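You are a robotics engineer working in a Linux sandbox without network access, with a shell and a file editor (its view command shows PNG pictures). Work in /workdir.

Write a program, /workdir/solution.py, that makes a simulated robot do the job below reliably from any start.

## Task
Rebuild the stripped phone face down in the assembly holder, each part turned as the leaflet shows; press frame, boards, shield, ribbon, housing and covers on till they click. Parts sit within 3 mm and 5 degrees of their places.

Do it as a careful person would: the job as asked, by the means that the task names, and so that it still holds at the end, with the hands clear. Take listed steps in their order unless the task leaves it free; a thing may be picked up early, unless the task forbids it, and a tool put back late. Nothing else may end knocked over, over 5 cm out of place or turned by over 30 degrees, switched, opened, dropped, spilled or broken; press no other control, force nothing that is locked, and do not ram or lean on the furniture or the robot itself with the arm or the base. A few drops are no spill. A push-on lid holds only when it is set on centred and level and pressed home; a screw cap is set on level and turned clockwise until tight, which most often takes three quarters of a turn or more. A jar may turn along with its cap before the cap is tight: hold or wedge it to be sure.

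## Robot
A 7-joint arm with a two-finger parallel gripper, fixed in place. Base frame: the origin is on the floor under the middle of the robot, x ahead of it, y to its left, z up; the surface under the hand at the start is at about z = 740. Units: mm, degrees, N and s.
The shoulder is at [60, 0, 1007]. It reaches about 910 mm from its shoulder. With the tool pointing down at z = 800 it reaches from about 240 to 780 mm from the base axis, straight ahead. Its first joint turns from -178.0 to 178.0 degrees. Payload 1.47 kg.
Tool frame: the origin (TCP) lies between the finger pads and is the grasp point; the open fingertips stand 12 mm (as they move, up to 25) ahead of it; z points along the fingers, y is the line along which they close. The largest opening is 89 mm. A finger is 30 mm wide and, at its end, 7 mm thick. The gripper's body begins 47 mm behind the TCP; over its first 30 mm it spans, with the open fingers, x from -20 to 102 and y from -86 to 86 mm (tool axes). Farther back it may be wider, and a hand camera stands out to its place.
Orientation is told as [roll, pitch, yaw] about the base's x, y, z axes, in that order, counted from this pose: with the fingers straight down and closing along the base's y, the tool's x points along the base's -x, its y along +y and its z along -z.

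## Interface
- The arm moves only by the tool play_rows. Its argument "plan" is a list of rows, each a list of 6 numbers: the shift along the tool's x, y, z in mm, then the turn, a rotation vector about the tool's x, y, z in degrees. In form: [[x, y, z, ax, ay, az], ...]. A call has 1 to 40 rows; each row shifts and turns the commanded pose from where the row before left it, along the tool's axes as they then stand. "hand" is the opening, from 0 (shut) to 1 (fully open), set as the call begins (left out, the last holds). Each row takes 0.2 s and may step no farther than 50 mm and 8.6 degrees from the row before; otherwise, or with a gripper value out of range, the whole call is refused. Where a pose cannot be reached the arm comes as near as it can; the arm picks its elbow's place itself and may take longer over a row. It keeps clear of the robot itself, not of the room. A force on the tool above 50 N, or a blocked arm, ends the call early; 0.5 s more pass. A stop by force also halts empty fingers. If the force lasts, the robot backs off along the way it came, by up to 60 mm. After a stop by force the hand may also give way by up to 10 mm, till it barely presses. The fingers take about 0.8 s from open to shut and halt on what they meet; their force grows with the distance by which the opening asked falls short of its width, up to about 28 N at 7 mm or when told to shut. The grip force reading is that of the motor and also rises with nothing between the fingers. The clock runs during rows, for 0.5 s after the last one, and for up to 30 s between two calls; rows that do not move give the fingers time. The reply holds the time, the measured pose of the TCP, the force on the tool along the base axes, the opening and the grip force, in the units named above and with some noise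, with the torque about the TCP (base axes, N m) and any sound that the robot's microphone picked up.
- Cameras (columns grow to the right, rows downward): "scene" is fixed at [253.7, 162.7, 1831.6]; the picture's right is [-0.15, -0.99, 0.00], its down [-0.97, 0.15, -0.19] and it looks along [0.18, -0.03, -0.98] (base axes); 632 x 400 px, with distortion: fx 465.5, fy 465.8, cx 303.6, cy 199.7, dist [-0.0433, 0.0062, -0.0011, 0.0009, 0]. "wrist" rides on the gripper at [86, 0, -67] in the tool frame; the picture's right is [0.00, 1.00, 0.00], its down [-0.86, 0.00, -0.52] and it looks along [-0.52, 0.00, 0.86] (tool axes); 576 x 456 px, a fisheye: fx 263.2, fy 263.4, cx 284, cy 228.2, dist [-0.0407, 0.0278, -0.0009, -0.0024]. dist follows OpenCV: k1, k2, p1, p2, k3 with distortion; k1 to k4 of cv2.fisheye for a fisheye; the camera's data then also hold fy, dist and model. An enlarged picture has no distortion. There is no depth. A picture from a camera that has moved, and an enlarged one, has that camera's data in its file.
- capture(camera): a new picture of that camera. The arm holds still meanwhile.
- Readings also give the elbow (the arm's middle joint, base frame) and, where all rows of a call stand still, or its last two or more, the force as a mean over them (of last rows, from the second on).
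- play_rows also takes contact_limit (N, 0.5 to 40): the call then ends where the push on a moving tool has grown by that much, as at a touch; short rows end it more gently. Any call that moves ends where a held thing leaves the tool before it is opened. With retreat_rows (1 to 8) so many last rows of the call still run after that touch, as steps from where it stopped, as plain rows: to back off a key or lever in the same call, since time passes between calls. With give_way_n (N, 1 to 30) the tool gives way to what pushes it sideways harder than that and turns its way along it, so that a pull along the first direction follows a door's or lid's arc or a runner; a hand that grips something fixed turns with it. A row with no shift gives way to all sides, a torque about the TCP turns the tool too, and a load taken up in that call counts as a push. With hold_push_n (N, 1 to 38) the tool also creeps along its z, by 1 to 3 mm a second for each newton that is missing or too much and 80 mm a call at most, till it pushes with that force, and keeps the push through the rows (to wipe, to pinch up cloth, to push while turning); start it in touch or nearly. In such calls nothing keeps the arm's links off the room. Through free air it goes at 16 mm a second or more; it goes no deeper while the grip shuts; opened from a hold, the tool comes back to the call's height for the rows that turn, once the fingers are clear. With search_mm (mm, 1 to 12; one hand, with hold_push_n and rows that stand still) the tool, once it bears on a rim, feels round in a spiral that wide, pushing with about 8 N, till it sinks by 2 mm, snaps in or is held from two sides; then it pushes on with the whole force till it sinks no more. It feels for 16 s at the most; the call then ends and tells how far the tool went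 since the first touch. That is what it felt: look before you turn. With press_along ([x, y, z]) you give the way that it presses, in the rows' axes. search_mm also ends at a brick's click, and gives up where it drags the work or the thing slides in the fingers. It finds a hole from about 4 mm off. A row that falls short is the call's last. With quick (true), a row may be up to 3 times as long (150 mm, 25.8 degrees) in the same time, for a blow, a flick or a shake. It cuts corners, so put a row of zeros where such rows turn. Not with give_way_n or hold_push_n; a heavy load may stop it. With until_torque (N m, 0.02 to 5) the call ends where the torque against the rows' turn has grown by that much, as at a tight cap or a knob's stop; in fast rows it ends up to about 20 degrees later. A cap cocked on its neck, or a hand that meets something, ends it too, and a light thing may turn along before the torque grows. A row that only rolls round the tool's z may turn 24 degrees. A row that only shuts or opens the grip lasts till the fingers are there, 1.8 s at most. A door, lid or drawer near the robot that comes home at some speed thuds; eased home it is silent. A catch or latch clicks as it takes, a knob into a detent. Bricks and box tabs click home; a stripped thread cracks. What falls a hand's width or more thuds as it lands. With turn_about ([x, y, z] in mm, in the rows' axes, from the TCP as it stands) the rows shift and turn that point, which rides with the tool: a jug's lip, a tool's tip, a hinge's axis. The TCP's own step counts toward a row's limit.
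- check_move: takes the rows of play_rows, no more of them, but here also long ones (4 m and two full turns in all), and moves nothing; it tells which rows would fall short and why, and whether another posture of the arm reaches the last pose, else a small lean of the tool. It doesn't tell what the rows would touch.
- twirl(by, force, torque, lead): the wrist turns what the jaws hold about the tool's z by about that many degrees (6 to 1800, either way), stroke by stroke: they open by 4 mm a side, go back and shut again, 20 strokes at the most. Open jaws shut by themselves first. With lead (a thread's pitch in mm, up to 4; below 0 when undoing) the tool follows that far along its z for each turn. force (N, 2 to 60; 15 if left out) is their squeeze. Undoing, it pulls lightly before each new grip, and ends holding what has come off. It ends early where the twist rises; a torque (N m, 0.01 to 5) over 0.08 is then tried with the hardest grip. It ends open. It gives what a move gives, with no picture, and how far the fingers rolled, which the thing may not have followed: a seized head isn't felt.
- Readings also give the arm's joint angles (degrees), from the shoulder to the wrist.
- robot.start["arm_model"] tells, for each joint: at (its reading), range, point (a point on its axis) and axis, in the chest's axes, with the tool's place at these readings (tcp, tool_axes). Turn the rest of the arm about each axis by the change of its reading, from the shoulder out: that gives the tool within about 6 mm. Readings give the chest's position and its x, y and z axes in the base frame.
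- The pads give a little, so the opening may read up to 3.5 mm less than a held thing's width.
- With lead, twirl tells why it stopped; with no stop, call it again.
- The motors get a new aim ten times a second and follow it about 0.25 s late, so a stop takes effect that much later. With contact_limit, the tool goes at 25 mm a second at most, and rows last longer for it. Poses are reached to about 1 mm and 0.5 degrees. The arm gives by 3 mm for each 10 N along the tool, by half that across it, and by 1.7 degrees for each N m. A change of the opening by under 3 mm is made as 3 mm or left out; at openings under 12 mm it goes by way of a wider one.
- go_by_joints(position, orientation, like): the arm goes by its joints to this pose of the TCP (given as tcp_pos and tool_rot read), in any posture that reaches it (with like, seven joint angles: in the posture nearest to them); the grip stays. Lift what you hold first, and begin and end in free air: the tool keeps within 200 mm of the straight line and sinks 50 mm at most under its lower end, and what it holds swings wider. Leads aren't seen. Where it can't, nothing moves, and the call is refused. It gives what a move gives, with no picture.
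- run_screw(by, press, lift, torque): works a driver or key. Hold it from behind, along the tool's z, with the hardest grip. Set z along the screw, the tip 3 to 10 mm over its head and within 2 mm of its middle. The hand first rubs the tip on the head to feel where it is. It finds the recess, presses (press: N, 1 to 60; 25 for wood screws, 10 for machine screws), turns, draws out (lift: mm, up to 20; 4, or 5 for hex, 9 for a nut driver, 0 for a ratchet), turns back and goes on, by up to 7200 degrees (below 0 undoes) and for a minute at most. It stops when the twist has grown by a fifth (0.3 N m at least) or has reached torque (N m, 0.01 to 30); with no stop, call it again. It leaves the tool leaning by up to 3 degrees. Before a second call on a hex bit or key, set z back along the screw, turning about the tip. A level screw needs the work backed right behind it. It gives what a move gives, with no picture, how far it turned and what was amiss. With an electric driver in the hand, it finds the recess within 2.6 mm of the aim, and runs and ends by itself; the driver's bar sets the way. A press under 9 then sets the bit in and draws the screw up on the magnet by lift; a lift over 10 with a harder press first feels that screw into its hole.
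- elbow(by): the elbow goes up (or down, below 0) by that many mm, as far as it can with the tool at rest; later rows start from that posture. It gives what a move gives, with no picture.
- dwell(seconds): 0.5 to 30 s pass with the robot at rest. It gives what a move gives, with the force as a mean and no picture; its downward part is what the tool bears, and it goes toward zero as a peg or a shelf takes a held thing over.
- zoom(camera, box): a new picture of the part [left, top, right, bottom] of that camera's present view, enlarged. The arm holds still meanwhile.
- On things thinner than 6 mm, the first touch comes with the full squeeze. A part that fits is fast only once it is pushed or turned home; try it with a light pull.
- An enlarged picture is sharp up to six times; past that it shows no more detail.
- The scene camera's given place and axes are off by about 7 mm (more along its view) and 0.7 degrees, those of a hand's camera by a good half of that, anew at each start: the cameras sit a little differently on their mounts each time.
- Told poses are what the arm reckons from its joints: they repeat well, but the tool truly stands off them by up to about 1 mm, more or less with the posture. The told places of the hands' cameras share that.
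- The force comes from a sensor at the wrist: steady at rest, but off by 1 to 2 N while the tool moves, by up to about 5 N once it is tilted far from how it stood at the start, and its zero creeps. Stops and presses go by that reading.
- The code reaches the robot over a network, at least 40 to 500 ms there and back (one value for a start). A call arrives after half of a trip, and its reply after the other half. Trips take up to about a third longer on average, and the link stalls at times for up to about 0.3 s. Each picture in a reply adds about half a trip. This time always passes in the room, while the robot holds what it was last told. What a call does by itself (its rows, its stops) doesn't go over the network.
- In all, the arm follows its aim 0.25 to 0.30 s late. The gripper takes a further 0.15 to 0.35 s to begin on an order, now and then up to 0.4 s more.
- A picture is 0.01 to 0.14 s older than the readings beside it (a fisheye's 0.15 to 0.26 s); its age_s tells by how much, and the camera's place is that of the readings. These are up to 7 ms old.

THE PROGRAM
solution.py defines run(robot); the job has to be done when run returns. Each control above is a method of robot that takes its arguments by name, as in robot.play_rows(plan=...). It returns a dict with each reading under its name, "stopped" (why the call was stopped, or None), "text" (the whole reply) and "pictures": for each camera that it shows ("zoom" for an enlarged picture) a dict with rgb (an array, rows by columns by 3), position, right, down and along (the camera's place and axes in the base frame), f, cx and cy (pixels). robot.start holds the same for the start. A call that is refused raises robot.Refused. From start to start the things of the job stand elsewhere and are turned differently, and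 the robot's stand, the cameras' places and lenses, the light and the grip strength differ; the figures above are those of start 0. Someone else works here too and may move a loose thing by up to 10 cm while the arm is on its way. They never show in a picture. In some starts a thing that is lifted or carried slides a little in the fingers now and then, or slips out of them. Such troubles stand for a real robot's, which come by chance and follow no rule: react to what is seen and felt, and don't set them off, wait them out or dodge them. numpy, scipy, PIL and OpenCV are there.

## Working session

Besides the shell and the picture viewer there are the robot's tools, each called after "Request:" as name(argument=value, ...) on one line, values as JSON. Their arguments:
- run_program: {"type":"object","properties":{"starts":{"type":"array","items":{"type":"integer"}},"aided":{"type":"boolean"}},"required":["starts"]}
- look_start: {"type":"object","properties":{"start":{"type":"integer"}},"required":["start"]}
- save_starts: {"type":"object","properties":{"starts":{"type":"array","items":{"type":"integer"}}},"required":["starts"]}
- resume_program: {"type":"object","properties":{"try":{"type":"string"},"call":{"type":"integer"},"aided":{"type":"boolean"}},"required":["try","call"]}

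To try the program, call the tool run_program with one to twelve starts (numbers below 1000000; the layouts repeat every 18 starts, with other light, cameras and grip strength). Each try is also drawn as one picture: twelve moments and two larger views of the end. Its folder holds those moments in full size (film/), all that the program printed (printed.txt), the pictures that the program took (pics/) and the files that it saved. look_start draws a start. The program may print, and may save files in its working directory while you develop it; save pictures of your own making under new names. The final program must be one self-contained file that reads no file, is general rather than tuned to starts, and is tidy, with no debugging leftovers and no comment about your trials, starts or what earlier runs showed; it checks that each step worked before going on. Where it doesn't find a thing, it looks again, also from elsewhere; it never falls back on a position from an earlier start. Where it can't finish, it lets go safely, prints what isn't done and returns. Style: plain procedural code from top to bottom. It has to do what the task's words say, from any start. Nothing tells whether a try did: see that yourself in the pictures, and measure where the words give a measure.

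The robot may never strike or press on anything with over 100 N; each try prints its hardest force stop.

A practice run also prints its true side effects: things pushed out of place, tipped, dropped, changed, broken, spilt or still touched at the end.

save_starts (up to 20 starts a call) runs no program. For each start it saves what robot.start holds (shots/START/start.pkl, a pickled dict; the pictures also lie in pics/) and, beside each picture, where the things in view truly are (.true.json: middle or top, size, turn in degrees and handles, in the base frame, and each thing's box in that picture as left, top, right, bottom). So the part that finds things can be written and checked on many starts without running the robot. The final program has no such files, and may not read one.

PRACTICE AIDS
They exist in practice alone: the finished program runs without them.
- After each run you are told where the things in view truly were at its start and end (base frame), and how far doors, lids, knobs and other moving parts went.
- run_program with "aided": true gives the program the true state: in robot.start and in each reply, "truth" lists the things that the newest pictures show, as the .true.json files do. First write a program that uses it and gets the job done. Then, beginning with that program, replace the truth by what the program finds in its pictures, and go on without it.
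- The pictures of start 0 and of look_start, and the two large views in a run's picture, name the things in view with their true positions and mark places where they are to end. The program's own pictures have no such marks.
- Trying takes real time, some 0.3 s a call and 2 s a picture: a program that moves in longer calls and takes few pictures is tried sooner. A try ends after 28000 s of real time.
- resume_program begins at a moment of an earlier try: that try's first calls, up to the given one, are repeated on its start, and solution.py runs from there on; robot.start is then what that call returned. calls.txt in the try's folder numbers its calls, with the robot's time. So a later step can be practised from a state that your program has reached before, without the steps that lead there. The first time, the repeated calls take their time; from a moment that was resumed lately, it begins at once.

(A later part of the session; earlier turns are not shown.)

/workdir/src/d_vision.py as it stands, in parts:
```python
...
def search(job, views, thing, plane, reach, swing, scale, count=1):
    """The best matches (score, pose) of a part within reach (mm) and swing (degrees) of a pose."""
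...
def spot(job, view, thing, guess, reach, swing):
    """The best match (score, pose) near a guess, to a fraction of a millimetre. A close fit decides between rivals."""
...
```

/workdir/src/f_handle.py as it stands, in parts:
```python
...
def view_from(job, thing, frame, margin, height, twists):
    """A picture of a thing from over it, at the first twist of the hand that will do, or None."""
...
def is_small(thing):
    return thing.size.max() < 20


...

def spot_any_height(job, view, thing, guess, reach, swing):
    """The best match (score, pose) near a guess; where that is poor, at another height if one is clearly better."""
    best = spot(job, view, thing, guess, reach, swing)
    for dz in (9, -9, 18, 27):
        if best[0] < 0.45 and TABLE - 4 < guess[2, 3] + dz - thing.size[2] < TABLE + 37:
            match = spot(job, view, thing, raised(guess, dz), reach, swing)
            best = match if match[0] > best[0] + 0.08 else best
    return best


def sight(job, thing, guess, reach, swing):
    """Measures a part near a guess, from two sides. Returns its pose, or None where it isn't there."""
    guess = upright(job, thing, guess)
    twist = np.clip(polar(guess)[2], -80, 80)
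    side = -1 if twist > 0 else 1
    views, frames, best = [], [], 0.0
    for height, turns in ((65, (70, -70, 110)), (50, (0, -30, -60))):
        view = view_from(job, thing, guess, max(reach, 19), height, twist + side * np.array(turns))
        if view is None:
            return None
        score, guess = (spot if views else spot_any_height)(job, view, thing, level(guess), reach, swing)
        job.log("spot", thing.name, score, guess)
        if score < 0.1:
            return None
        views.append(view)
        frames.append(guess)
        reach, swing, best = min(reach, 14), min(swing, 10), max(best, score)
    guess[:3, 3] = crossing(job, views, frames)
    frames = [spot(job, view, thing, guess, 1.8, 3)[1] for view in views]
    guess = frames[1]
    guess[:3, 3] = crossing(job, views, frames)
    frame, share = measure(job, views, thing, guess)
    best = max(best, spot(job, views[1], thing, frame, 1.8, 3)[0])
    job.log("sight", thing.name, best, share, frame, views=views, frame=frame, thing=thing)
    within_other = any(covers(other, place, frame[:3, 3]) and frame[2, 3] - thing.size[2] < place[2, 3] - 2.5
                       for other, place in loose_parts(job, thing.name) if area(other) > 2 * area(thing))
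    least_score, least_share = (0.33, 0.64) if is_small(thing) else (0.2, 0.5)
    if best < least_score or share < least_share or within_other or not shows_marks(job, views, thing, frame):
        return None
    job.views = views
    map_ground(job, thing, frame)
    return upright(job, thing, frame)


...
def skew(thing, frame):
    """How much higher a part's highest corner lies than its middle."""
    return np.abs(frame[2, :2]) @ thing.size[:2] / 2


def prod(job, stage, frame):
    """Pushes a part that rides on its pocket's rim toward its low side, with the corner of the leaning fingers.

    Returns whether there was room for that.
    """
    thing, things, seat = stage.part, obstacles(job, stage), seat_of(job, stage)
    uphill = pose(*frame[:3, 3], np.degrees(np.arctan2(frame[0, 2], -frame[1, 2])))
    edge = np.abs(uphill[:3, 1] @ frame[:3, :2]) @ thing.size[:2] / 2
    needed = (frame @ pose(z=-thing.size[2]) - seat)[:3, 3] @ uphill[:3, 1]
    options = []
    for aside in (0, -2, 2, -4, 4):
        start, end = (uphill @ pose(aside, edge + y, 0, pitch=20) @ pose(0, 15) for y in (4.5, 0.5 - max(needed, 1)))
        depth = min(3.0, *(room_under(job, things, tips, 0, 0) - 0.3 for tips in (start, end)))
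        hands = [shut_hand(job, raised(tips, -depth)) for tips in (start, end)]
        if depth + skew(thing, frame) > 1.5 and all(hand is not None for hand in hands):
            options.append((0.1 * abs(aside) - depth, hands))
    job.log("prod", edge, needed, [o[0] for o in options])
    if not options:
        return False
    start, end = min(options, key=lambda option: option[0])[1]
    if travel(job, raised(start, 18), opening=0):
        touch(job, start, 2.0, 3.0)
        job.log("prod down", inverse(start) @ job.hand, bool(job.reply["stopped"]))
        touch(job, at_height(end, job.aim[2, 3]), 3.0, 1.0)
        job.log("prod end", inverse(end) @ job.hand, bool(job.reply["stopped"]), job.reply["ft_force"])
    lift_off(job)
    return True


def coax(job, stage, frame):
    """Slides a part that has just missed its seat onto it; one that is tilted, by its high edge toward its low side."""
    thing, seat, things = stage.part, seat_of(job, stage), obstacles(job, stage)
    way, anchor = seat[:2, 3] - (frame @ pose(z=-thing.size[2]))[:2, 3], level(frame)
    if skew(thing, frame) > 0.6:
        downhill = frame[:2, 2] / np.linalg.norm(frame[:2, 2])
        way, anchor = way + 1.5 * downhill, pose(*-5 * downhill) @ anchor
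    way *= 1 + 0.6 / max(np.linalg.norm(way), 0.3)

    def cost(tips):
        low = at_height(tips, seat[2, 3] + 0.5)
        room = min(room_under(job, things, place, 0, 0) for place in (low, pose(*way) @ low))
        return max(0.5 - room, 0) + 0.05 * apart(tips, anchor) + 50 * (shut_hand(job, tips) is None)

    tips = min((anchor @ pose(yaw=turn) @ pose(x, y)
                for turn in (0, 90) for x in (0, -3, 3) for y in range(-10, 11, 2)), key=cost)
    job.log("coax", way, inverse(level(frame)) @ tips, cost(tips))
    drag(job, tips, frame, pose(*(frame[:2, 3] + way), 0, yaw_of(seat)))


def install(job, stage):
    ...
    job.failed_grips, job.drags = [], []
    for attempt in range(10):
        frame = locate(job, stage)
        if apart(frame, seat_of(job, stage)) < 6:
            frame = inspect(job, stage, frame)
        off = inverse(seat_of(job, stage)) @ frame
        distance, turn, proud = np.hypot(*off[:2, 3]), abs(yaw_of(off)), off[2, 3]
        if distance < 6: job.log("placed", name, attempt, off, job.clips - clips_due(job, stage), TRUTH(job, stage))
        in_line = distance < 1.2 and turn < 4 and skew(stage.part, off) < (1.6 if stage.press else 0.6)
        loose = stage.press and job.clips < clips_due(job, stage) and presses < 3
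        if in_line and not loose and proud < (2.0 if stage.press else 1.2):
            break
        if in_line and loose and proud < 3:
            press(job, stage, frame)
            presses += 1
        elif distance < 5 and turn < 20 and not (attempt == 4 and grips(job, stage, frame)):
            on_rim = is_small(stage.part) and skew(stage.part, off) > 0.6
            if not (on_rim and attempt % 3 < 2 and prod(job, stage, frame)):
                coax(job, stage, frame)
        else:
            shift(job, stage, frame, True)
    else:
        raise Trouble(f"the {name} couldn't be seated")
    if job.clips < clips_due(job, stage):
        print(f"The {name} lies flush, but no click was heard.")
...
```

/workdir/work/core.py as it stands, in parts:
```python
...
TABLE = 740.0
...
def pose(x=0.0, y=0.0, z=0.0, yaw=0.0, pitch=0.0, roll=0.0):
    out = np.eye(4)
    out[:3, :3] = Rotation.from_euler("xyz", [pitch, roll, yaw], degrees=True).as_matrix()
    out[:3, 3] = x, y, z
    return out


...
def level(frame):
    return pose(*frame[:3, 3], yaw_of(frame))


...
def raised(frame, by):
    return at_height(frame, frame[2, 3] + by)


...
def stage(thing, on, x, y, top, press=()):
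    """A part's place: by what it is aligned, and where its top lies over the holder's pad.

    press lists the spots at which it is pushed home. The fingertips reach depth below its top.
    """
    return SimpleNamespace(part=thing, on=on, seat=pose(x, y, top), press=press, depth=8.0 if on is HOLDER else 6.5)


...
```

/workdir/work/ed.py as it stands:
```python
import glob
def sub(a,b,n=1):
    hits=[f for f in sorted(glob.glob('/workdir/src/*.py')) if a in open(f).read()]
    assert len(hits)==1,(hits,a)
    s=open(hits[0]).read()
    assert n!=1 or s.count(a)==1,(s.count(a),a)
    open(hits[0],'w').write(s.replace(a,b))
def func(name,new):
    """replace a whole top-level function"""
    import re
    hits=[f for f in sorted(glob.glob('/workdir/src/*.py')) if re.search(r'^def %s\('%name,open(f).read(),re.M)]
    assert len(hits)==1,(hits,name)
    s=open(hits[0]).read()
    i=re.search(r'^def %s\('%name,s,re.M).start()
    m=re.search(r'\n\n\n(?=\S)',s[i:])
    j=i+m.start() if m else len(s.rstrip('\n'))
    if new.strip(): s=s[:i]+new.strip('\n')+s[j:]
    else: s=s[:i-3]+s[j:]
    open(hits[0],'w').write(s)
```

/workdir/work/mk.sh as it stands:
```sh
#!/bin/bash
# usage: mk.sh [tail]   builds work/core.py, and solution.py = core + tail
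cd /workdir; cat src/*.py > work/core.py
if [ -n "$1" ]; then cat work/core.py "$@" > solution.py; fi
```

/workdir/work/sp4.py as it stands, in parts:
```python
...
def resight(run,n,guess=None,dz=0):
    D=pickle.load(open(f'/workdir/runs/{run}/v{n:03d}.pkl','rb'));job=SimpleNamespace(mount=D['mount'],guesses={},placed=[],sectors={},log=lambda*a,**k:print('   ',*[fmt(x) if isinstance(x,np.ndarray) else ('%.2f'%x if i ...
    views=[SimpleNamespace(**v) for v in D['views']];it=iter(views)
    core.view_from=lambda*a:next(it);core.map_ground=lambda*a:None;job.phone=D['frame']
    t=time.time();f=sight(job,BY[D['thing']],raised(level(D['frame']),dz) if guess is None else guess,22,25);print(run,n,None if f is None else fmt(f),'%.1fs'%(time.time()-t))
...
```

```bash
cd /workdir; cat work/t_log.py work/t_first.py; cat work/sm.py; cat src/c_geo.py
```

```text
import pickle, os, traceback, copy
np.set_printoptions(precision=2, suppress=True, linewidth=200)
_L = dict(job=None, n=0, calls=0, lines=[])
def _fmt(a):
    if isinstance(a, np.ndarray) and a.shape == (4, 4):
        r = np.degrees(turn_of(inverse(level(a)) @ a))
        return '(%.2f %.2f %.2f | %.2f | %.1f %.1f)' % (*a[:3, 3], yaw_of(a), r[0], r[1])
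    if isinstance(a, (float, np.floating)): return '%.2f' % a
    return str(a)
def LOG(*a, views=None, frame=None, thing=None):
    job = _L['job']; tag = ''
    if views is not None:
        _L['n'] += 1; tag = ' #%d' % _L['n']
        pickle.dump(dict(views=[vars(v) for v in views], frame=frame, thing=thing.name, mount=job.mount, what=a[0]), open('v%03d.pkl' % _L['n'], 'wb'))
    with open('log.txt', 'a') as f: f.write('%4d %5.0f ' % (_L['calls'], job.reply['t']) + ' '.join(_fmt(x) for x in a) + tag + '\n')
class Spy:
    def __init__(s, r): s.r = r; s.start = r.start; s.Refused = r.Refused
    def __getattr__(s, n):
        def f(**k):
            out = getattr(s.r, n)(**k); _L['calls'] += 1
            if out.get('truth'): _L['truth'] = list({t['name']: t for t in (_L.get('truth') or []) + out['truth']}.values())
            if 'tcp_pos' in out:
                job = _L['job']
                with open('moves.pkl', 'ab') as fh: pickle.dump((_L['calls'], n, k, getattr(job, 'aim', None), {a: b for a, b in out.items() if a not in ('pictures', 'truth')}), fh)
                extra = [l for l in out['text'].split('\n') if ':' not in l or l.split(':')[0] not in ('t', 'tcp_pos', 'tool_rot', 'ft_force', 'wrist_torque', 'opening', 'finger_force', 'joint angles', 'elbow', 'chest position', 'chest axes', "joints allow a turn about the tool's z of")]
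                extra = [l for l in extra if l and 'changed by as much as was asked' not in l and 'mean' not in l and 'stops so far' not in l and 'heard: snap' != l]
                if extra: LOG('TEXT', extra)
            return out
        return f
def snapshot(job, name):
    d = {k: v for k, v in vars(job).items() if k not in ('robot', 'log', 'reply')}
    d['placed'] = [s.part.name for s in d['placed']]
    if name != 'survey': d['sectors'] = {b: [] for b in d['sectors']}
    pickle.dump(d, open('job_%s.pkl' % name.replace(' ', '_'), 'wb'))
    LOG('SNAP', name)
_NAMES = {'screen': 'copper backed screen', 'frame': 'pocketed middle frame', 'large board': 'large teal circuit board', 'small board': 'small teal port board', 'gold camera': 'gold camera module', 'large camera': 'large camera module', 'ear speaker': 'red ear speaker', 'selfie camera': 'blue selfie camera', 'vibration motor': 'round vibration motor', 'loudspeaker': 'black loudspeaker', 'headphone jack': 'yellow headphone jack', 'battery': 'white pouch battery', 'shield': 'silver shield can', 'ribbon': 'orange ribbon link', 'housing': 'black inner housing', 'back plate': 'steel blue back plate', 'lens cover': 'twin lens cover'}
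def TRUTH(job, stage):
    for t in _L.get('truth') or []:
        if t['name'] == _NAMES[stage.part.name]:
            return 'TRUE tilt %s z %s yaw %.1f at %s' % (t['tilt'], t['foot_top_z'], wrap(t['yaw'] - yaw_of(job.phone), stage.part.period), apply(inverse(job.holder), t['centre'])[:2].round())
    return ''
_begin, _survey, _strays, _install = begin, survey, clear_strays, install
def begin(robot):
    job = _L['job'] = _begin(Spy(robot)); return job
def survey(job): _survey(job); snapshot(job, 'survey')
def clear_strays(job): _strays(job); snapshot(job, 'strays')
def install(job, stage): _install(job, stage); snapshot(job, stage.part.name)
"""compact summary of runs: only what is out of the ordinary"""
import sys,glob,re
for d in sorted(sum((glob.glob('/workdir/runs/'+a+'*') if '_' not in a else glob.glob('/workdir/runs/'+a) for a in sys.argv[1:]),[])):
    L=[l for l in open(d+'/log.txt').read().split('\n') if l and not re.search(r"TEXT \['(stops so far[^']*|heard: snap)'(, 'heard: snap')?\]",l)]
    snaps=[l for l in L if ' SNAP ' in l and 'survey' not in l and 'strays' not in l]
    print('==',d.split('/')[-1],len(snaps),'parts', L[-1][:11]);n=0
    for l in L:
        m=re.search(r' placed ([a-z ]+) (\d) \((\S+) (\S+) (\S+) \| (\S+) \| (\S+) (\S+)\)',l)
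        if m:
            x,y,z,yaw,p,r=map(float,m.groups()[2:]);pr=m.group(1) in('frame','large board','small board','shield','ribbon','housing','back plate','lens cover')
            odd=max(abs(x),abs(y))>.9 or abs(yaw)>2.5 or max(abs(p),abs(r))>2 or z>(2.3 if pr else .9) or int(m.group(2))>1+pr
        else: odd=re.search(r'FAIL|DROPPED|LANDED|PINCH|FLIP|LOST|SLID|NOPICK|SHORT|coax|prod |UNTANGLE|drag\?|touched|press 38 None|aside|face |TEXT|NOTE',l) or ('guesses' in l and int(l.split()[1])>135)
        if odd:
            n+=1
            if n<=int(__import__('os').environ.get('N',22)): print(re.sub(r'stopped in row.*as much as was asked.*','touch',l)[:175 if 'FAIL' in l else 135] if 'FAIL' not in l else l[:16]+l[-110:])


# ---------------------------------------------------------------- the arm

def listen(job, reply):
    """Counts the clips that hold: each snaps as it takes, and pops where it is levered open again."""
    sounds = reply.get("heard") or ""
    job.clips += sounds.count("snap") - sounds.count("pop")
    return reply


def note(job, reply):
    """Keeps the readings of a reply."""
    tool = np.eye(4)
    tool[:3, :3] = pose(0, 0, 0, *np.array(reply["tool_rot"])[[2, 0, 1]])[:3, :3] @ TOOL_DOWN
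    tool[:3, 3] = reply["tcp_pos"] + job.bias
    job.hand = tool @ HAND_TO_TOOL
    job.opening = reply["opening"]
    job.reply = reply
    return listen(job, reply)


def path(start, end, step, turn):
    """Poses from start to end, round the shoulder and never through the wrist's end stop."""
    def numbers(frame):
        return np.r_[polar(frame), frame[2, 3], turn_of(inverse(level(frame)) @ frame)]

    a, b = numbers(start), numbers(end)
    d = b - a
    length = np.linalg.norm([np.radians(d[0]) * max(a[1], b[1]), d[1], d[3]])
    angle = abs(d[0] + d[2]) + np.degrees(np.linalg.norm(d[4:]))
    count = int(np.ceil(max(length / step, angle / turn, 1e-3)))
    pace = np.ones(count) if count < 3 else np.r_[0.3, 0.7, np.ones(count - 1), 0.7, 0.3]
    stages = [a + d * share for share in np.cumsum(pace) / pace.sum()]
    return [from_polar(*s[:4]) @ nudge(np.r_[0, 0, 0, s[4:]]) for s in stages]


def rows_for(start, poses):
    """The rows that lead through the poses, in the tenths that the arm takes, and where each ends."""
    rows, ends = [], [start]
    for target in poses:
        step = HAND_TO_TOOL @ inverse(ends[-1]) @ target @ HAND_TO_TOOL
        shift, turn = step[:3, 3].round(1), np.degrees(turn_of(step)).round(1)
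        rows.append(np.r_[shift, turn].tolist())
        ends.append(ends[-1] @ HAND_TO_TOOL @ nudge(np.r_[shift, np.radians(turn)]) @ HAND_TO_TOOL)
    return rows, ends


def stopping_point(job, ends):
    """Where along the rows the commanded pose was left by a stop."""
    points = [a @ nudge(share * np.r_[(inverse(a) @ b)[:3, 3], turn_of(inverse(a) @ b)])
              for a, b in zip(ends, ends[1:]) for share in np.linspace(0, 1, 11)]
    nearest = min(points, key=lambda point: np.linalg.norm(point[:3] - job.hand[:3]))
    return nearest if "row's line" in job.reply["stopped"] else job.hand.copy()


def move(job, *targets, step=45.0, turn=8.0, rest=1, opening=None, **options):
    """Takes the hand through the targets. Returns False where it was stopped or fell short."""
    poses, last = [], job.aim
    for target in targets:
        poses += ([last] if poses else []) + path(last, target, step, turn)
        last = target
    poses += [last] * rest
    if opening is not None:
        options["hand"] = float(np.clip(opening / FULL_OPENING, 0, 1))
    for first in range(0, len(poses), 40):
        rows, ends = rows_for(job.aim, poses[first:first + 40])
        if note(job, job.robot.play_rows(plan=rows, **options))["stopped"]:
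            job.aim = stopping_point(job, ends)
            return False
        job.aim = ends[-1]
    if np.linalg.norm(job.hand[:3, 3] - job.aim[:3, 3]) > 15:
        job.aim = job.hand.copy()
        return False
    return True


def touch(job, target, force=2.0, step=1.5):
    """Creeps toward the target till the hand meets something. Returns the height there, or None."""
    move(job, target, step=step, rest=0, contact_limit=force)
    return job.hand[2, 3] if job.reply["stopped"] else None


def take_posture(job, bearing):
    """Goes by the joints to the posture with the elbow up and the wrist midway in its range."""
    tool = from_polar(bearing, 340, 0, TABLE + 330) @ HAND_TO_TOOL
    angles = Rotation.from_matrix(tool[:3, :3] @ TOOL_DOWN).as_euler("xyz", degrees=True)
    note(job, job.robot.go_by_joints(position=(tool[:3, 3] - job.bias).tolist(), orientation=angles.tolist(),
                                     like=[float(bearing), -28, 0, 122, 0, 86, 0]))
    job.aim = job.hand.copy()


# ---------------------------------------------------------------- pictures

def camera_of(picture):
    out = np.eye(4)
    axes = np.stack([picture["right"], picture["down"], picture["along"]], 1)
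    out[:3, :3] = Rotation.from_matrix(axes).as_matrix()
    out[:3, 3] = picture["position"]
    return out


def camera_pose(job, view):
    return view.told @ job.mount


def project(job, view, points):
    local = apply(inverse(camera_pose(job, view)), points)
    return view.centre + view.f * local[..., :2] / np.maximum(local[..., 2:], 1.0)


def look(job, points):
    """An enlarged wrist picture that holds these points, or None where they are out of view."""
    fisheye = job.fisheye
    local = apply(inverse(job.hand @ job.nominal @ job.mount), points)
    off_axis = np.maximum(np.linalg.norm(local[:, :2], axis=1), 1e-6)
    angle = np.arctan2(off_axis, local[:, 2])
    bent = angle * np.polyval(np.r_[fisheye["dist"][::-1], 1], angle ** 2)
    pixels = [fisheye["cx"], fisheye["cy"]] + fisheye["f"] * local[:, :2] * (bent / off_axis)[:, None]
    limit = np.array(fisheye["rgb"].shape[1::-1]) - 1
    low, high = np.clip(pixels.min(0), 0, limit), np.clip(pixels.max(0), 0, limit)
    if (high - low).min() < 4:
        return None
    half = np.maximum((high - low) / 2, [48, 36])
    middle = np.clip((high + low) / 2, half, limit - half)
    window = [int(round(v)) for v in np.r_[middle - half, middle + half]]
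    picture = listen(job, job.robot.zoom(camera="wrist", box=window))["pictures"]["zoom"]
    view = SimpleNamespace(rgb=picture["rgb"], told=camera_of(picture), f=picture["f"],
                           centre=np.array([picture["cx"], picture["cy"]]), reading=job.hand.copy(),
                           opening=job.opening)
    view.hand = view.told @ inverse(job.nominal)
    blot_hand(job, view)
    return view


def match_readings(job, views):
    """Finds the camera's told place on the hand, and the offset of the hand's readings from it."""
    slopes = np.vstack([np.c_[view.reading[:3, :2], np.eye(3)] for view in views])
    gaps = np.concatenate([view.hand[:3, 3] - view.reading[:3, 3] for view in views])
    shift, bias = np.split(np.linalg.lstsq(slopes, gaps, rcond=None)[0], [2])
    job.nominal[:2, 3] += shift
    job.bias += bias
    job.aim[:3, 3] += bias
    job.hand[:3, 3] += bias
```

```bash
cd /workdir; grep -n -i "battery" runs/042_start75/log.txt | cut -c1-150 | head -50; grep -n "large camera" runs/042_start67/log.txt | cut -c1-150 | head -40
```

```text
8:  35    49 guesses battery [(0.62, 442.0, 210.0, -132), (0.45, 442.0, 228.0, 53), (0.4, 353.0, 475.0, -128), (0.3, 137.0, 580.0, -124)]
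298: 393   808 spot battery 0.41 (448.69 212.88 775.90 | -131.34 | 0.0 0.0)
299: 395   816 spot battery 0.38 (455.63 202.39 775.90 | -131.05 | 0.0 0.0)
300: 395   816 sight battery 0.41 0.39 (444.72 208.63 765.11 | -131.06 | 1.0 0.2) #53
301: 397   835 spot battery 0.34 (434.13 216.64 757.90 | 48.84 | 0.0 0.0)
302: 399   843 spot battery 0.12 (434.16 216.34 757.90 | 48.80 | 0.0 0.0)
303: 399   843 sight battery 0.34 0.51 (434.13 216.40 757.78 | 48.47 | 0.6 0.6) #54
307: 404   874 spot battery 0.29 (433.55 216.35 757.78 | 49.21 | 0.0 0.0)
308: 406   882 spot battery 0.12 (434.38 217.28 757.78 | 49.00 | 0.0 0.0)
309: 406   882 sight battery 0.29 0.54 (434.03 216.58 757.25 | 48.82 | 0.4 0.0) #55
313: 411   913 spot battery 0.30 (433.90 216.43 757.25 | 48.84 | 0.0 0.0)
314: 413   922 spot battery 0.13 (434.73 217.05 757.25 | 49.05 | 0.0 0.0)
315: 413   922 sight battery 0.30 0.47 (434.42 217.15 757.97 | 48.81 | 0.3 0.7) #56
316: 415   943 guesses battery [(0.55, 431.0, 216.0, 49), (0.3, 403.0, 364.0, -134), (0.28, 539.0, 146.0, 147)]
317: 417   946 spot battery 0.32 (435.57 217.25 758.90 | 48.84 | 0.0 0.0)
318: 419   954 spot battery 0.16 (428.33 223.03 758.90 | 48.88 | 0.0 0.0)
319: 419   954 sight battery 0.32 0.23 (429.73 214.45 749.12 | 49.01 | -0.1 0.7) #57
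320: 421   975 spot battery 0.36 (409.02 363.47 776.90 | -135.22 | 0.0 0.0)
321: 423   983 spot battery 0.34 (411.41 353.76 776.90 | -134.34 | 0.0 0.0)
322: 423   983 sight battery 0.36 0.55 (404.80 361.63 763.16 | -135.07 | -0.7 -0.5) #58
326: 431  1042 spot battery 0.05 (472.30 282.65 754.67 | -136.05 | 0.0 0.0)
327: 433  1050 guesses battery [(0.75, 449.0, 201.0, -46), (0.35, 498.0, 246.0, 136), (0.27, 388.0, 362.0, 47)]
328: 435  1054 spot battery 0.62 (451.90 202.72 758.90 | -45.25 | 0.0 0.0)
329: 437  1059 spot battery 0.64 (452.18 203.30 758.90 | -45.21 | 0.0 0.0)
330: 437  1059 sight battery 0.64 0.94 (451.54 203.05 757.85 | -45.27 | -0.2 -0.1) #59
334: 441  1070 held battery 1.00 1.00 (0.15 -11.32 -16.36 | -0.03 | -11.9 0.0) #60
335: 444  1076 held battery 1.00 1.00 (0.16 -11.31 -16.35 | -0.04 | -11.9 0.0) #61
339: 459  1101 spot battery 0.56 (398.21 361.67 765.98 | -45.13 | 0.0 0.0)
340: 461  1105 spot battery 0.67 (398.49 361.39 765.98 | -45.08 | 0.0 0.0)
341: 461  1105 sight battery 0.67 0.91 (398.34 361.40 765.72 | -45.20 | -0.3 -0.0) #62
346: 461  1105 placed battery 4 (-0.07 -0.10 -0.04 | -0.31 | -0.1 -0.0) 0 
347: 461  1105 SNAP battery
14:  35    62 guesses large camera [(0.39, 186.0, 384.0, -36), (0.37, 199.0, 397.0, 48), (0.2, 465.0, -25.0, -87), (0.19, 54.0, 622.0, 48)]
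21:  60   121 guesses large camera [(0.74, 296.0, 531.0, -45), (0.39, 188.0, 382.0, 32), (0.36, 199.0, 396.0, -39), (0.21, 328.0, 500.0, -39)]
154: 212   585 spot large camera 0.82 (295.04 528.29 754.80 | -42.02 | 0.0 0.0)
155: 214   590 spot large camera 0.07 (300.69 537.63 754.80 | -48.15 | 0.0 0.0)
156: 216   595 spot large camera 0.57 (199.71 395.15 754.80 | -42.65 | 0.0 0.0)
157: 218   601 spot large camera 0.24 (198.03 395.79 754.80 | -35.42 | 0.0 0.0)
158: 218   601 sight large camera 0.57 0.85 (199.30 396.31 756.80 | -34.17 | -0.0 -0.0) #25
159: 220   607 spot large camera 0.56 (199.82 395.24 754.80 | -53.25 | 0.0 0.0)
160: 222   612 spot large camera 0.49 (198.48 395.32 754.80 | -39.41 | 0.0 0.0)
161: 222   612 sight large camera 0.56 0.86 (199.36 396.27 756.56 | -34.11 | -0.1 -0.1) #26
162: 224   617 guesses large camera [(0.55, 293.0, 528.0, -42), (0.21, 241.0, 472.0, -42), (0.14, 327.0, 502.0, -42)]
163: 226   622 spot large camera 0.66 (296.96 525.80 750.80 | -42.14 | 0.0 0.0)
164: 228   627 spot large camera 0.05 (298.69 535.71 750.80 | -52.65 | 0.0 0.0)
165: 230   632 spot large camera 0.10 (236.57 474.52 750.80 | -61.01 | 0.0 0.0)
166: 255   661 guesses large camera [(0.65, 295.0, 531.0, -40), (0.39, 189.0, 383.0, -28), (0.37, 199.0, 396.0, -53), (0.19, 357.0, 347.0, -47)]
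167: 257   674 spot large camera 0.75 (295.23 528.18 754.80 | -43.83 | 0.0 0.0)
168: 259   679 spot large camera 0.61 (291.69 528.34 754.80 | -42.17 | 0.0 0.0)
169: 259   679 sight large camera 0.75 0.97 (294.02 530.85 759.22 | -42.87 | 0.1 0.1) #27
173: 267   697 held large camera 0.97 0.97 (-0.11 5.16 -19.17 | -0.04 | -0.2 0.2) #28
174: 270   703 held large camera 0.98 0.98 (-0.11 5.20 -19.13 | -0.08 | -0.2 0.2) #29
178: 282   725 spot large camera 0.62 (431.85 425.70 767.39 | -44.98 | 0.0 0.0)
179: 284   730 spot large camera 0.68 (431.61 426.12 767.39 | -44.44 | 0.0 0.0)
180: 284   730 sight large camera 0.68 0.85 (431.71 426.17 767.78 | -44.43 | 0.1 0.0) #30
185: 284   730 placed large camera 1 (-0.22 0.19 0.11 | -0.12 | -0.0 0.1) 0 
186: 284   730 SNAP large camera
```

```bash
cd /workdir; cat > work/tl.py <<'E'
import glob,re,numpy as np
for d in sorted(glob.glob('/workdir/runs/04[0-2]_*')+glob.glob('/workdir/runs/03[89]_*')):
    try:L=open(d+'/log.txt').read().split('\n')
    except: continue
    for l,n in zip(L,L[1:]):
        m=re.search(r' placed ([a-z ]+) (\d) \((\S+) (\S+) (\S+) \| (\S+) \| (\S+) (\S+)\)',l)
        if m and ' SNAP ' in n:
            x,y,z,yaw,p,r=map(float,m.groups()[2:])
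            if np.hypot(p,r)>2 or abs(yaw)>2.5 or np.hypot(x,y)>0.9: print(d[-11:],l[10:130])
E
python3 work/tl.py
```

```text
038_start16  placed ribbon 2 (1.04 0.29 0.65 | 0.64 | 0.0 0.4) 0 TRUE tilt 0 z [765.0, 768.0] yaw 0.6 at [ 24. -11.]
038_start17  placed vibration motor 1 (-0.37 0.25 -0.15 | 0.24 | -3.8 -0.3) 0 TRUE tilt 0 z [761.0, 766.0] yaw -0.1 at [-23. -48.]
041_start54  placed headphone jack 2 (0.30 0.39 0.12 | -0.32 | -0.1 -2.4) 0 
041_start58  placed loudspeaker 1 (0.00 -0.96 -0.77 | -0.00 | -0.2 0.1) 0 
041_start62  placed headphone jack 1 (-0.09 0.44 0.02 | 0.12 | -0.3 -2.5) 0 
042_start65  placed ribbon 2 (0.09 -0.20 0.38 | -0.26 | 0.1 -2.3) 0 
042_start70  placed selfie camera 2 (-0.19 -0.09 -0.22 | -3.86 | -0.2 -0.0) 0 
042_start72  placed ear speaker 1 (0.23 -0.01 0.05 | 2.69 | -0.1 -0.1) 0 
042_start72  placed selfie camera 1 (-0.40 0.63 0.50 | -0.96 | -7.4 0.8) 0 
042_start72  placed shield 2 (0.02 0.03 0.24 | -2.76 | -0.3 -0.3) 0 
```

```bash
cd /workdir/work; rm -rf src_v7; cp -r ../src src_v7; cat > e1.py <<'E'
from ed import *
func('spot_any_height','''
def spot_widely(job, view, thing, guess, reach, swing):
    """The best match (score, pose) near a guess, or a clearly better one at another turn or height."""
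    best = spot(job, view, thing, guess, reach, swing)
    for dz, turn in ((0, 180), (9, swing), (-9, swing), (18, swing), (27, swing)):
        if best[0] < 0.45 and TABLE - 4 < guess[2, 3] + dz - thing.size[2] < TABLE + 37:
            match = spot(job, view, thing, raised(guess, dz), reach, turn)
            best = match if match[0] > best[0] + 0.08 else best
    return best
''')
sub('''    for height, turns in ((65, (70, -70, 110)), (50, (0, -30, -60))):
        view = view_from(job, thing, guess, max(reach, 19), height, twist + side * np.array(turns))
        if view is None:
            return None
        score, guess = (spot if views else spot_any_height)(job, view, thing, level(guess), reach, swing)
        job.log("spot", thing.name, score, guess)
        if score < 0.1:
            return None
        views.append(view)
        frames.append(guess)
        reach, swing, best = min(reach, 14), min(swing, 10), max(best, score)
''','''    for spare, (height, turns) in enumerate(((65, (70, -70, 110)), (50, (0, -30, -60)), (55, (-45, 35)))):
        if spare == 2 and len(views) != 1:
            break
        view = view_from(job, thing, guess, max(reach, 19), height, twist + side * np.array(turns))
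        if view is None:
            return None
        score, frame = (spot if views else spot_widely)(job, view, thing, level(guess), reach, swing)
        job.log("spot", thing.name, score, frame)
        if score > 0.1:
            views.append(view)
            frames.append(frame)
            guess, reach, swing, best = frame.copy(), min(reach, 14), min(swing, 10), max(best, score)
    if len(views) < 2:
        return None
''')
sub('''    least_score, least_share = (0.33, 0.64) if is_small(thing) else (0.2, 0.5)
''','''    least_score, least_share = (0.33, 0.64) if is_small(thing) else (0.2, np.clip(1 - best, 0.5, 0.68))
''')
sub('''    """Measures a part near a guess, from two sides. Returns its pose, or None where it isn't there."""''',
'''    """Measures a part near a guess from two sides, with a third where glare spoils one.

    Returns its pose, or None where it isn't there.
    """''')
sub('''def prod(job, stage, frame):''','''def is_tilted(thing, frame):
    return skew(thing, frame) > 0.6 or frame[2, 2] < np.cos(np.radians(4.5))


def prod(job, stage, frame):''')
sub('''    if skew(thing, frame) > 0.6:
        downhill''','''    if is_tilted(thing, frame):
        downhill''')
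sub('''        in_line = distance < 1.2 and turn < 4 and skew(stage.part, off) < (1.6 if stage.press else 0.6)
''','''        flat = skew(stage.part, off) < 1.6 if stage.press else not is_tilted(stage.part, off)
        in_line = distance < 1.2 and turn < 4 and flat
''')
sub("on_rim = is_small(stage.part) and skew(stage.part, off) > 0.6","on_rim = is_small(stage.part) and is_tilted(stage.part, off)")
E
python3 e1.py; sed -n '/^def sight/,/^def see_held/p' ../src/f_handle.py
```

```text
def sight(job, thing, guess, reach, swing):
    """Measures a part near a guess from two sides, with a third where glare spoils one.

    Returns its pose, or None where it isn't there.
    """
    guess = upright(job, thing, guess)
    twist = np.clip(polar(guess)[2], -80, 80)
    side = -1 if twist > 0 else 1
    views, frames, best = [], [], 0.0
    for spare, (height, turns) in enumerate(((65, (70, -70, 110)), (50, (0, -30, -60)), (55, (-45, 35)))):
        if spare == 2 and len(views) != 1:
            break
        view = view_from(job, thing, guess, max(reach, 19), height, twist + side * np.array(turns))
        if view is None:
            return None
        score, frame = (spot if views else spot_widely)(job, view, thing, level(guess), reach, swing)
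        job.log("spot", thing.name, score, frame)
        if score > 0.1:
            views.append(view)
            frames.append(frame)
            guess, reach, swing, best = frame.copy(), min(reach, 14), min(swing, 10), max(best, score)
    if len(views) < 2:
        return None
    guess[:3, 3] = crossing(job, views, frames)
    frames = [spot(job, view, thing, guess, 1.8, 3)[1] for view in views]
    guess = frames[1]
    guess[:3, 3] = crossing(job, views, frames)
    frame, share = measure(job, views, thing, guess)
    best = max(best, spot(job, views[1], thing, frame, 1.8, 3)[0])
    job.log("sight", thing.name, best, share, frame, views=views, frame=frame, thing=thing)
    within_other = any(covers(other, place, frame[:3, 3]) and frame[2, 3] - thing.size[2] < place[2, 3] - 2.5
                       for other, place in loose_parts(job, thing.name) if area(other) > 2 * area(thing))
    least_score, least_share = (0.33, 0.64) if is_small(thing) else (0.2, np.clip(1 - best, 0.5, 0.68))
    if best < least_score or share < least_share or within_other or not shows_marks(job, views, thing, frame):
        return None
    job.views = views
    map_ground(job, thing, frame)
    return upright(job, thing, frame)


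def see_held(job, stage, held, spread):
```

```bash
cd /workdir/work; cat > e2.py <<'E'
from ed import *
sub('''    views, frames, best = [], [], 0.0
    for spare, (height, turns) in enumerate(((65, (70, -70, 110)), (50, (0, -30, -60)), (55, (-45, 35)))):
        if spare == 2 and len(views) != 1:
            break
        view = view_from(job, thing, guess, max(reach, 19), height, twist + side * np.array(turns))
        if view is None:
            return None
''','''    stands, views, frames, best = [(65, (70, -70, 110)), (50, (0, -30, -60)), (55, (-45, 35))], [], [], 0.0
    while len(views) < 2:
        if len(views) + len(stands) < 2:
            return None
        height, turns = stands.pop(0)
        view = view_from(job, thing, guess, max(reach, 19), height, twist + side * np.array(turns))
        if view is None:
            continue
''')
sub('''    if len(views) < 2:
        return None
    guess[:3, 3] = crossing''','''    guess[:3, 3] = crossing''')
E
python3 e2.py; ./mk.sh; cat > sp5.py <<'E'
from sp4 import *
def rs(*a):
    try: resight(*a)
    except StopIteration: print('needs third view')
rs('042_start75',53,pose(442,210,757.9,-132));rs('042_start75',54,pose(442,228,757.9,53));rs('042_start75',57,pose(431,216,749.9,49));rs('042_start75',58,pose(403,364,749.9,-134))
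E
python3 sp5.py
```

```text
    spot battery 0.67 (440.74 216.93 757.90 | -41.15 | 0.0 0.0)
    spot battery 0.76 (440.75 216.63 757.90 | -41.11 | 0.0 0.0)
    sight battery 0.76 1.00 (440.70 216.84 757.74 | -41.18 | -0.1 0.2)
042_start75 53 (440.70 216.84 757.74 | -41.18 | -0.1 0.2) 3.7s
    spot battery 0.68 (441.10 216.81 757.90 | -41.04 | 0.0 0.0)
    spot battery 0.52 (440.78 217.08 757.90 | -41.25 | 0.0 0.0)
    sight battery 0.68 0.99 (440.87 216.87 757.72 | -41.16 | 0.0 -0.1)
042_start75 54 (440.87 216.87 757.72 | -41.16 | 0.0 -0.1) 3.6s
    spot battery 0.47 (437.83 216.62 749.90 | -41.09 | 0.0 0.0)
    spot battery 0.44 (442.79 214.76 749.90 | -41.05 | 0.0 0.0)
    sight battery 0.49 0.99 (441.27 217.47 757.38 | -41.11 | -0.3 -0.1)
042_start75 57 (441.27 217.47 757.38 | -41.11 | -0.3 -0.1) 4.2s
    spot battery 0.36 (409.03 363.40 776.90 | -135.24 | 0.0 0.0)
    spot battery 0.34 (409.45 353.35 776.90 | -136.12 | 0.0 0.0)
    sight battery 0.36 0.46 (398.64 355.23 761.90 | -135.61 | -0.6 -6.5)
042_start75 58 None 25.4s
```

```bash
cd /workdir/work; python3 fin.py; cp final.py ../solution.py; python3 -c "import ast;ast.parse(open('/workdir/solution.py').read())"; grep -n "log\|TRUTH\|traceback" ../solution.py
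```

```text
1640 lines
463:        shade = cv2.GaussianBlur(np.log(rgb.astype(np.float32) + 40), (0, 0), 0.7)
727:    bare = cv2.morphologyEx(bare.astype(np.uint8), cv2.MORPH_OPEN, np.ones((5, 5)))
```

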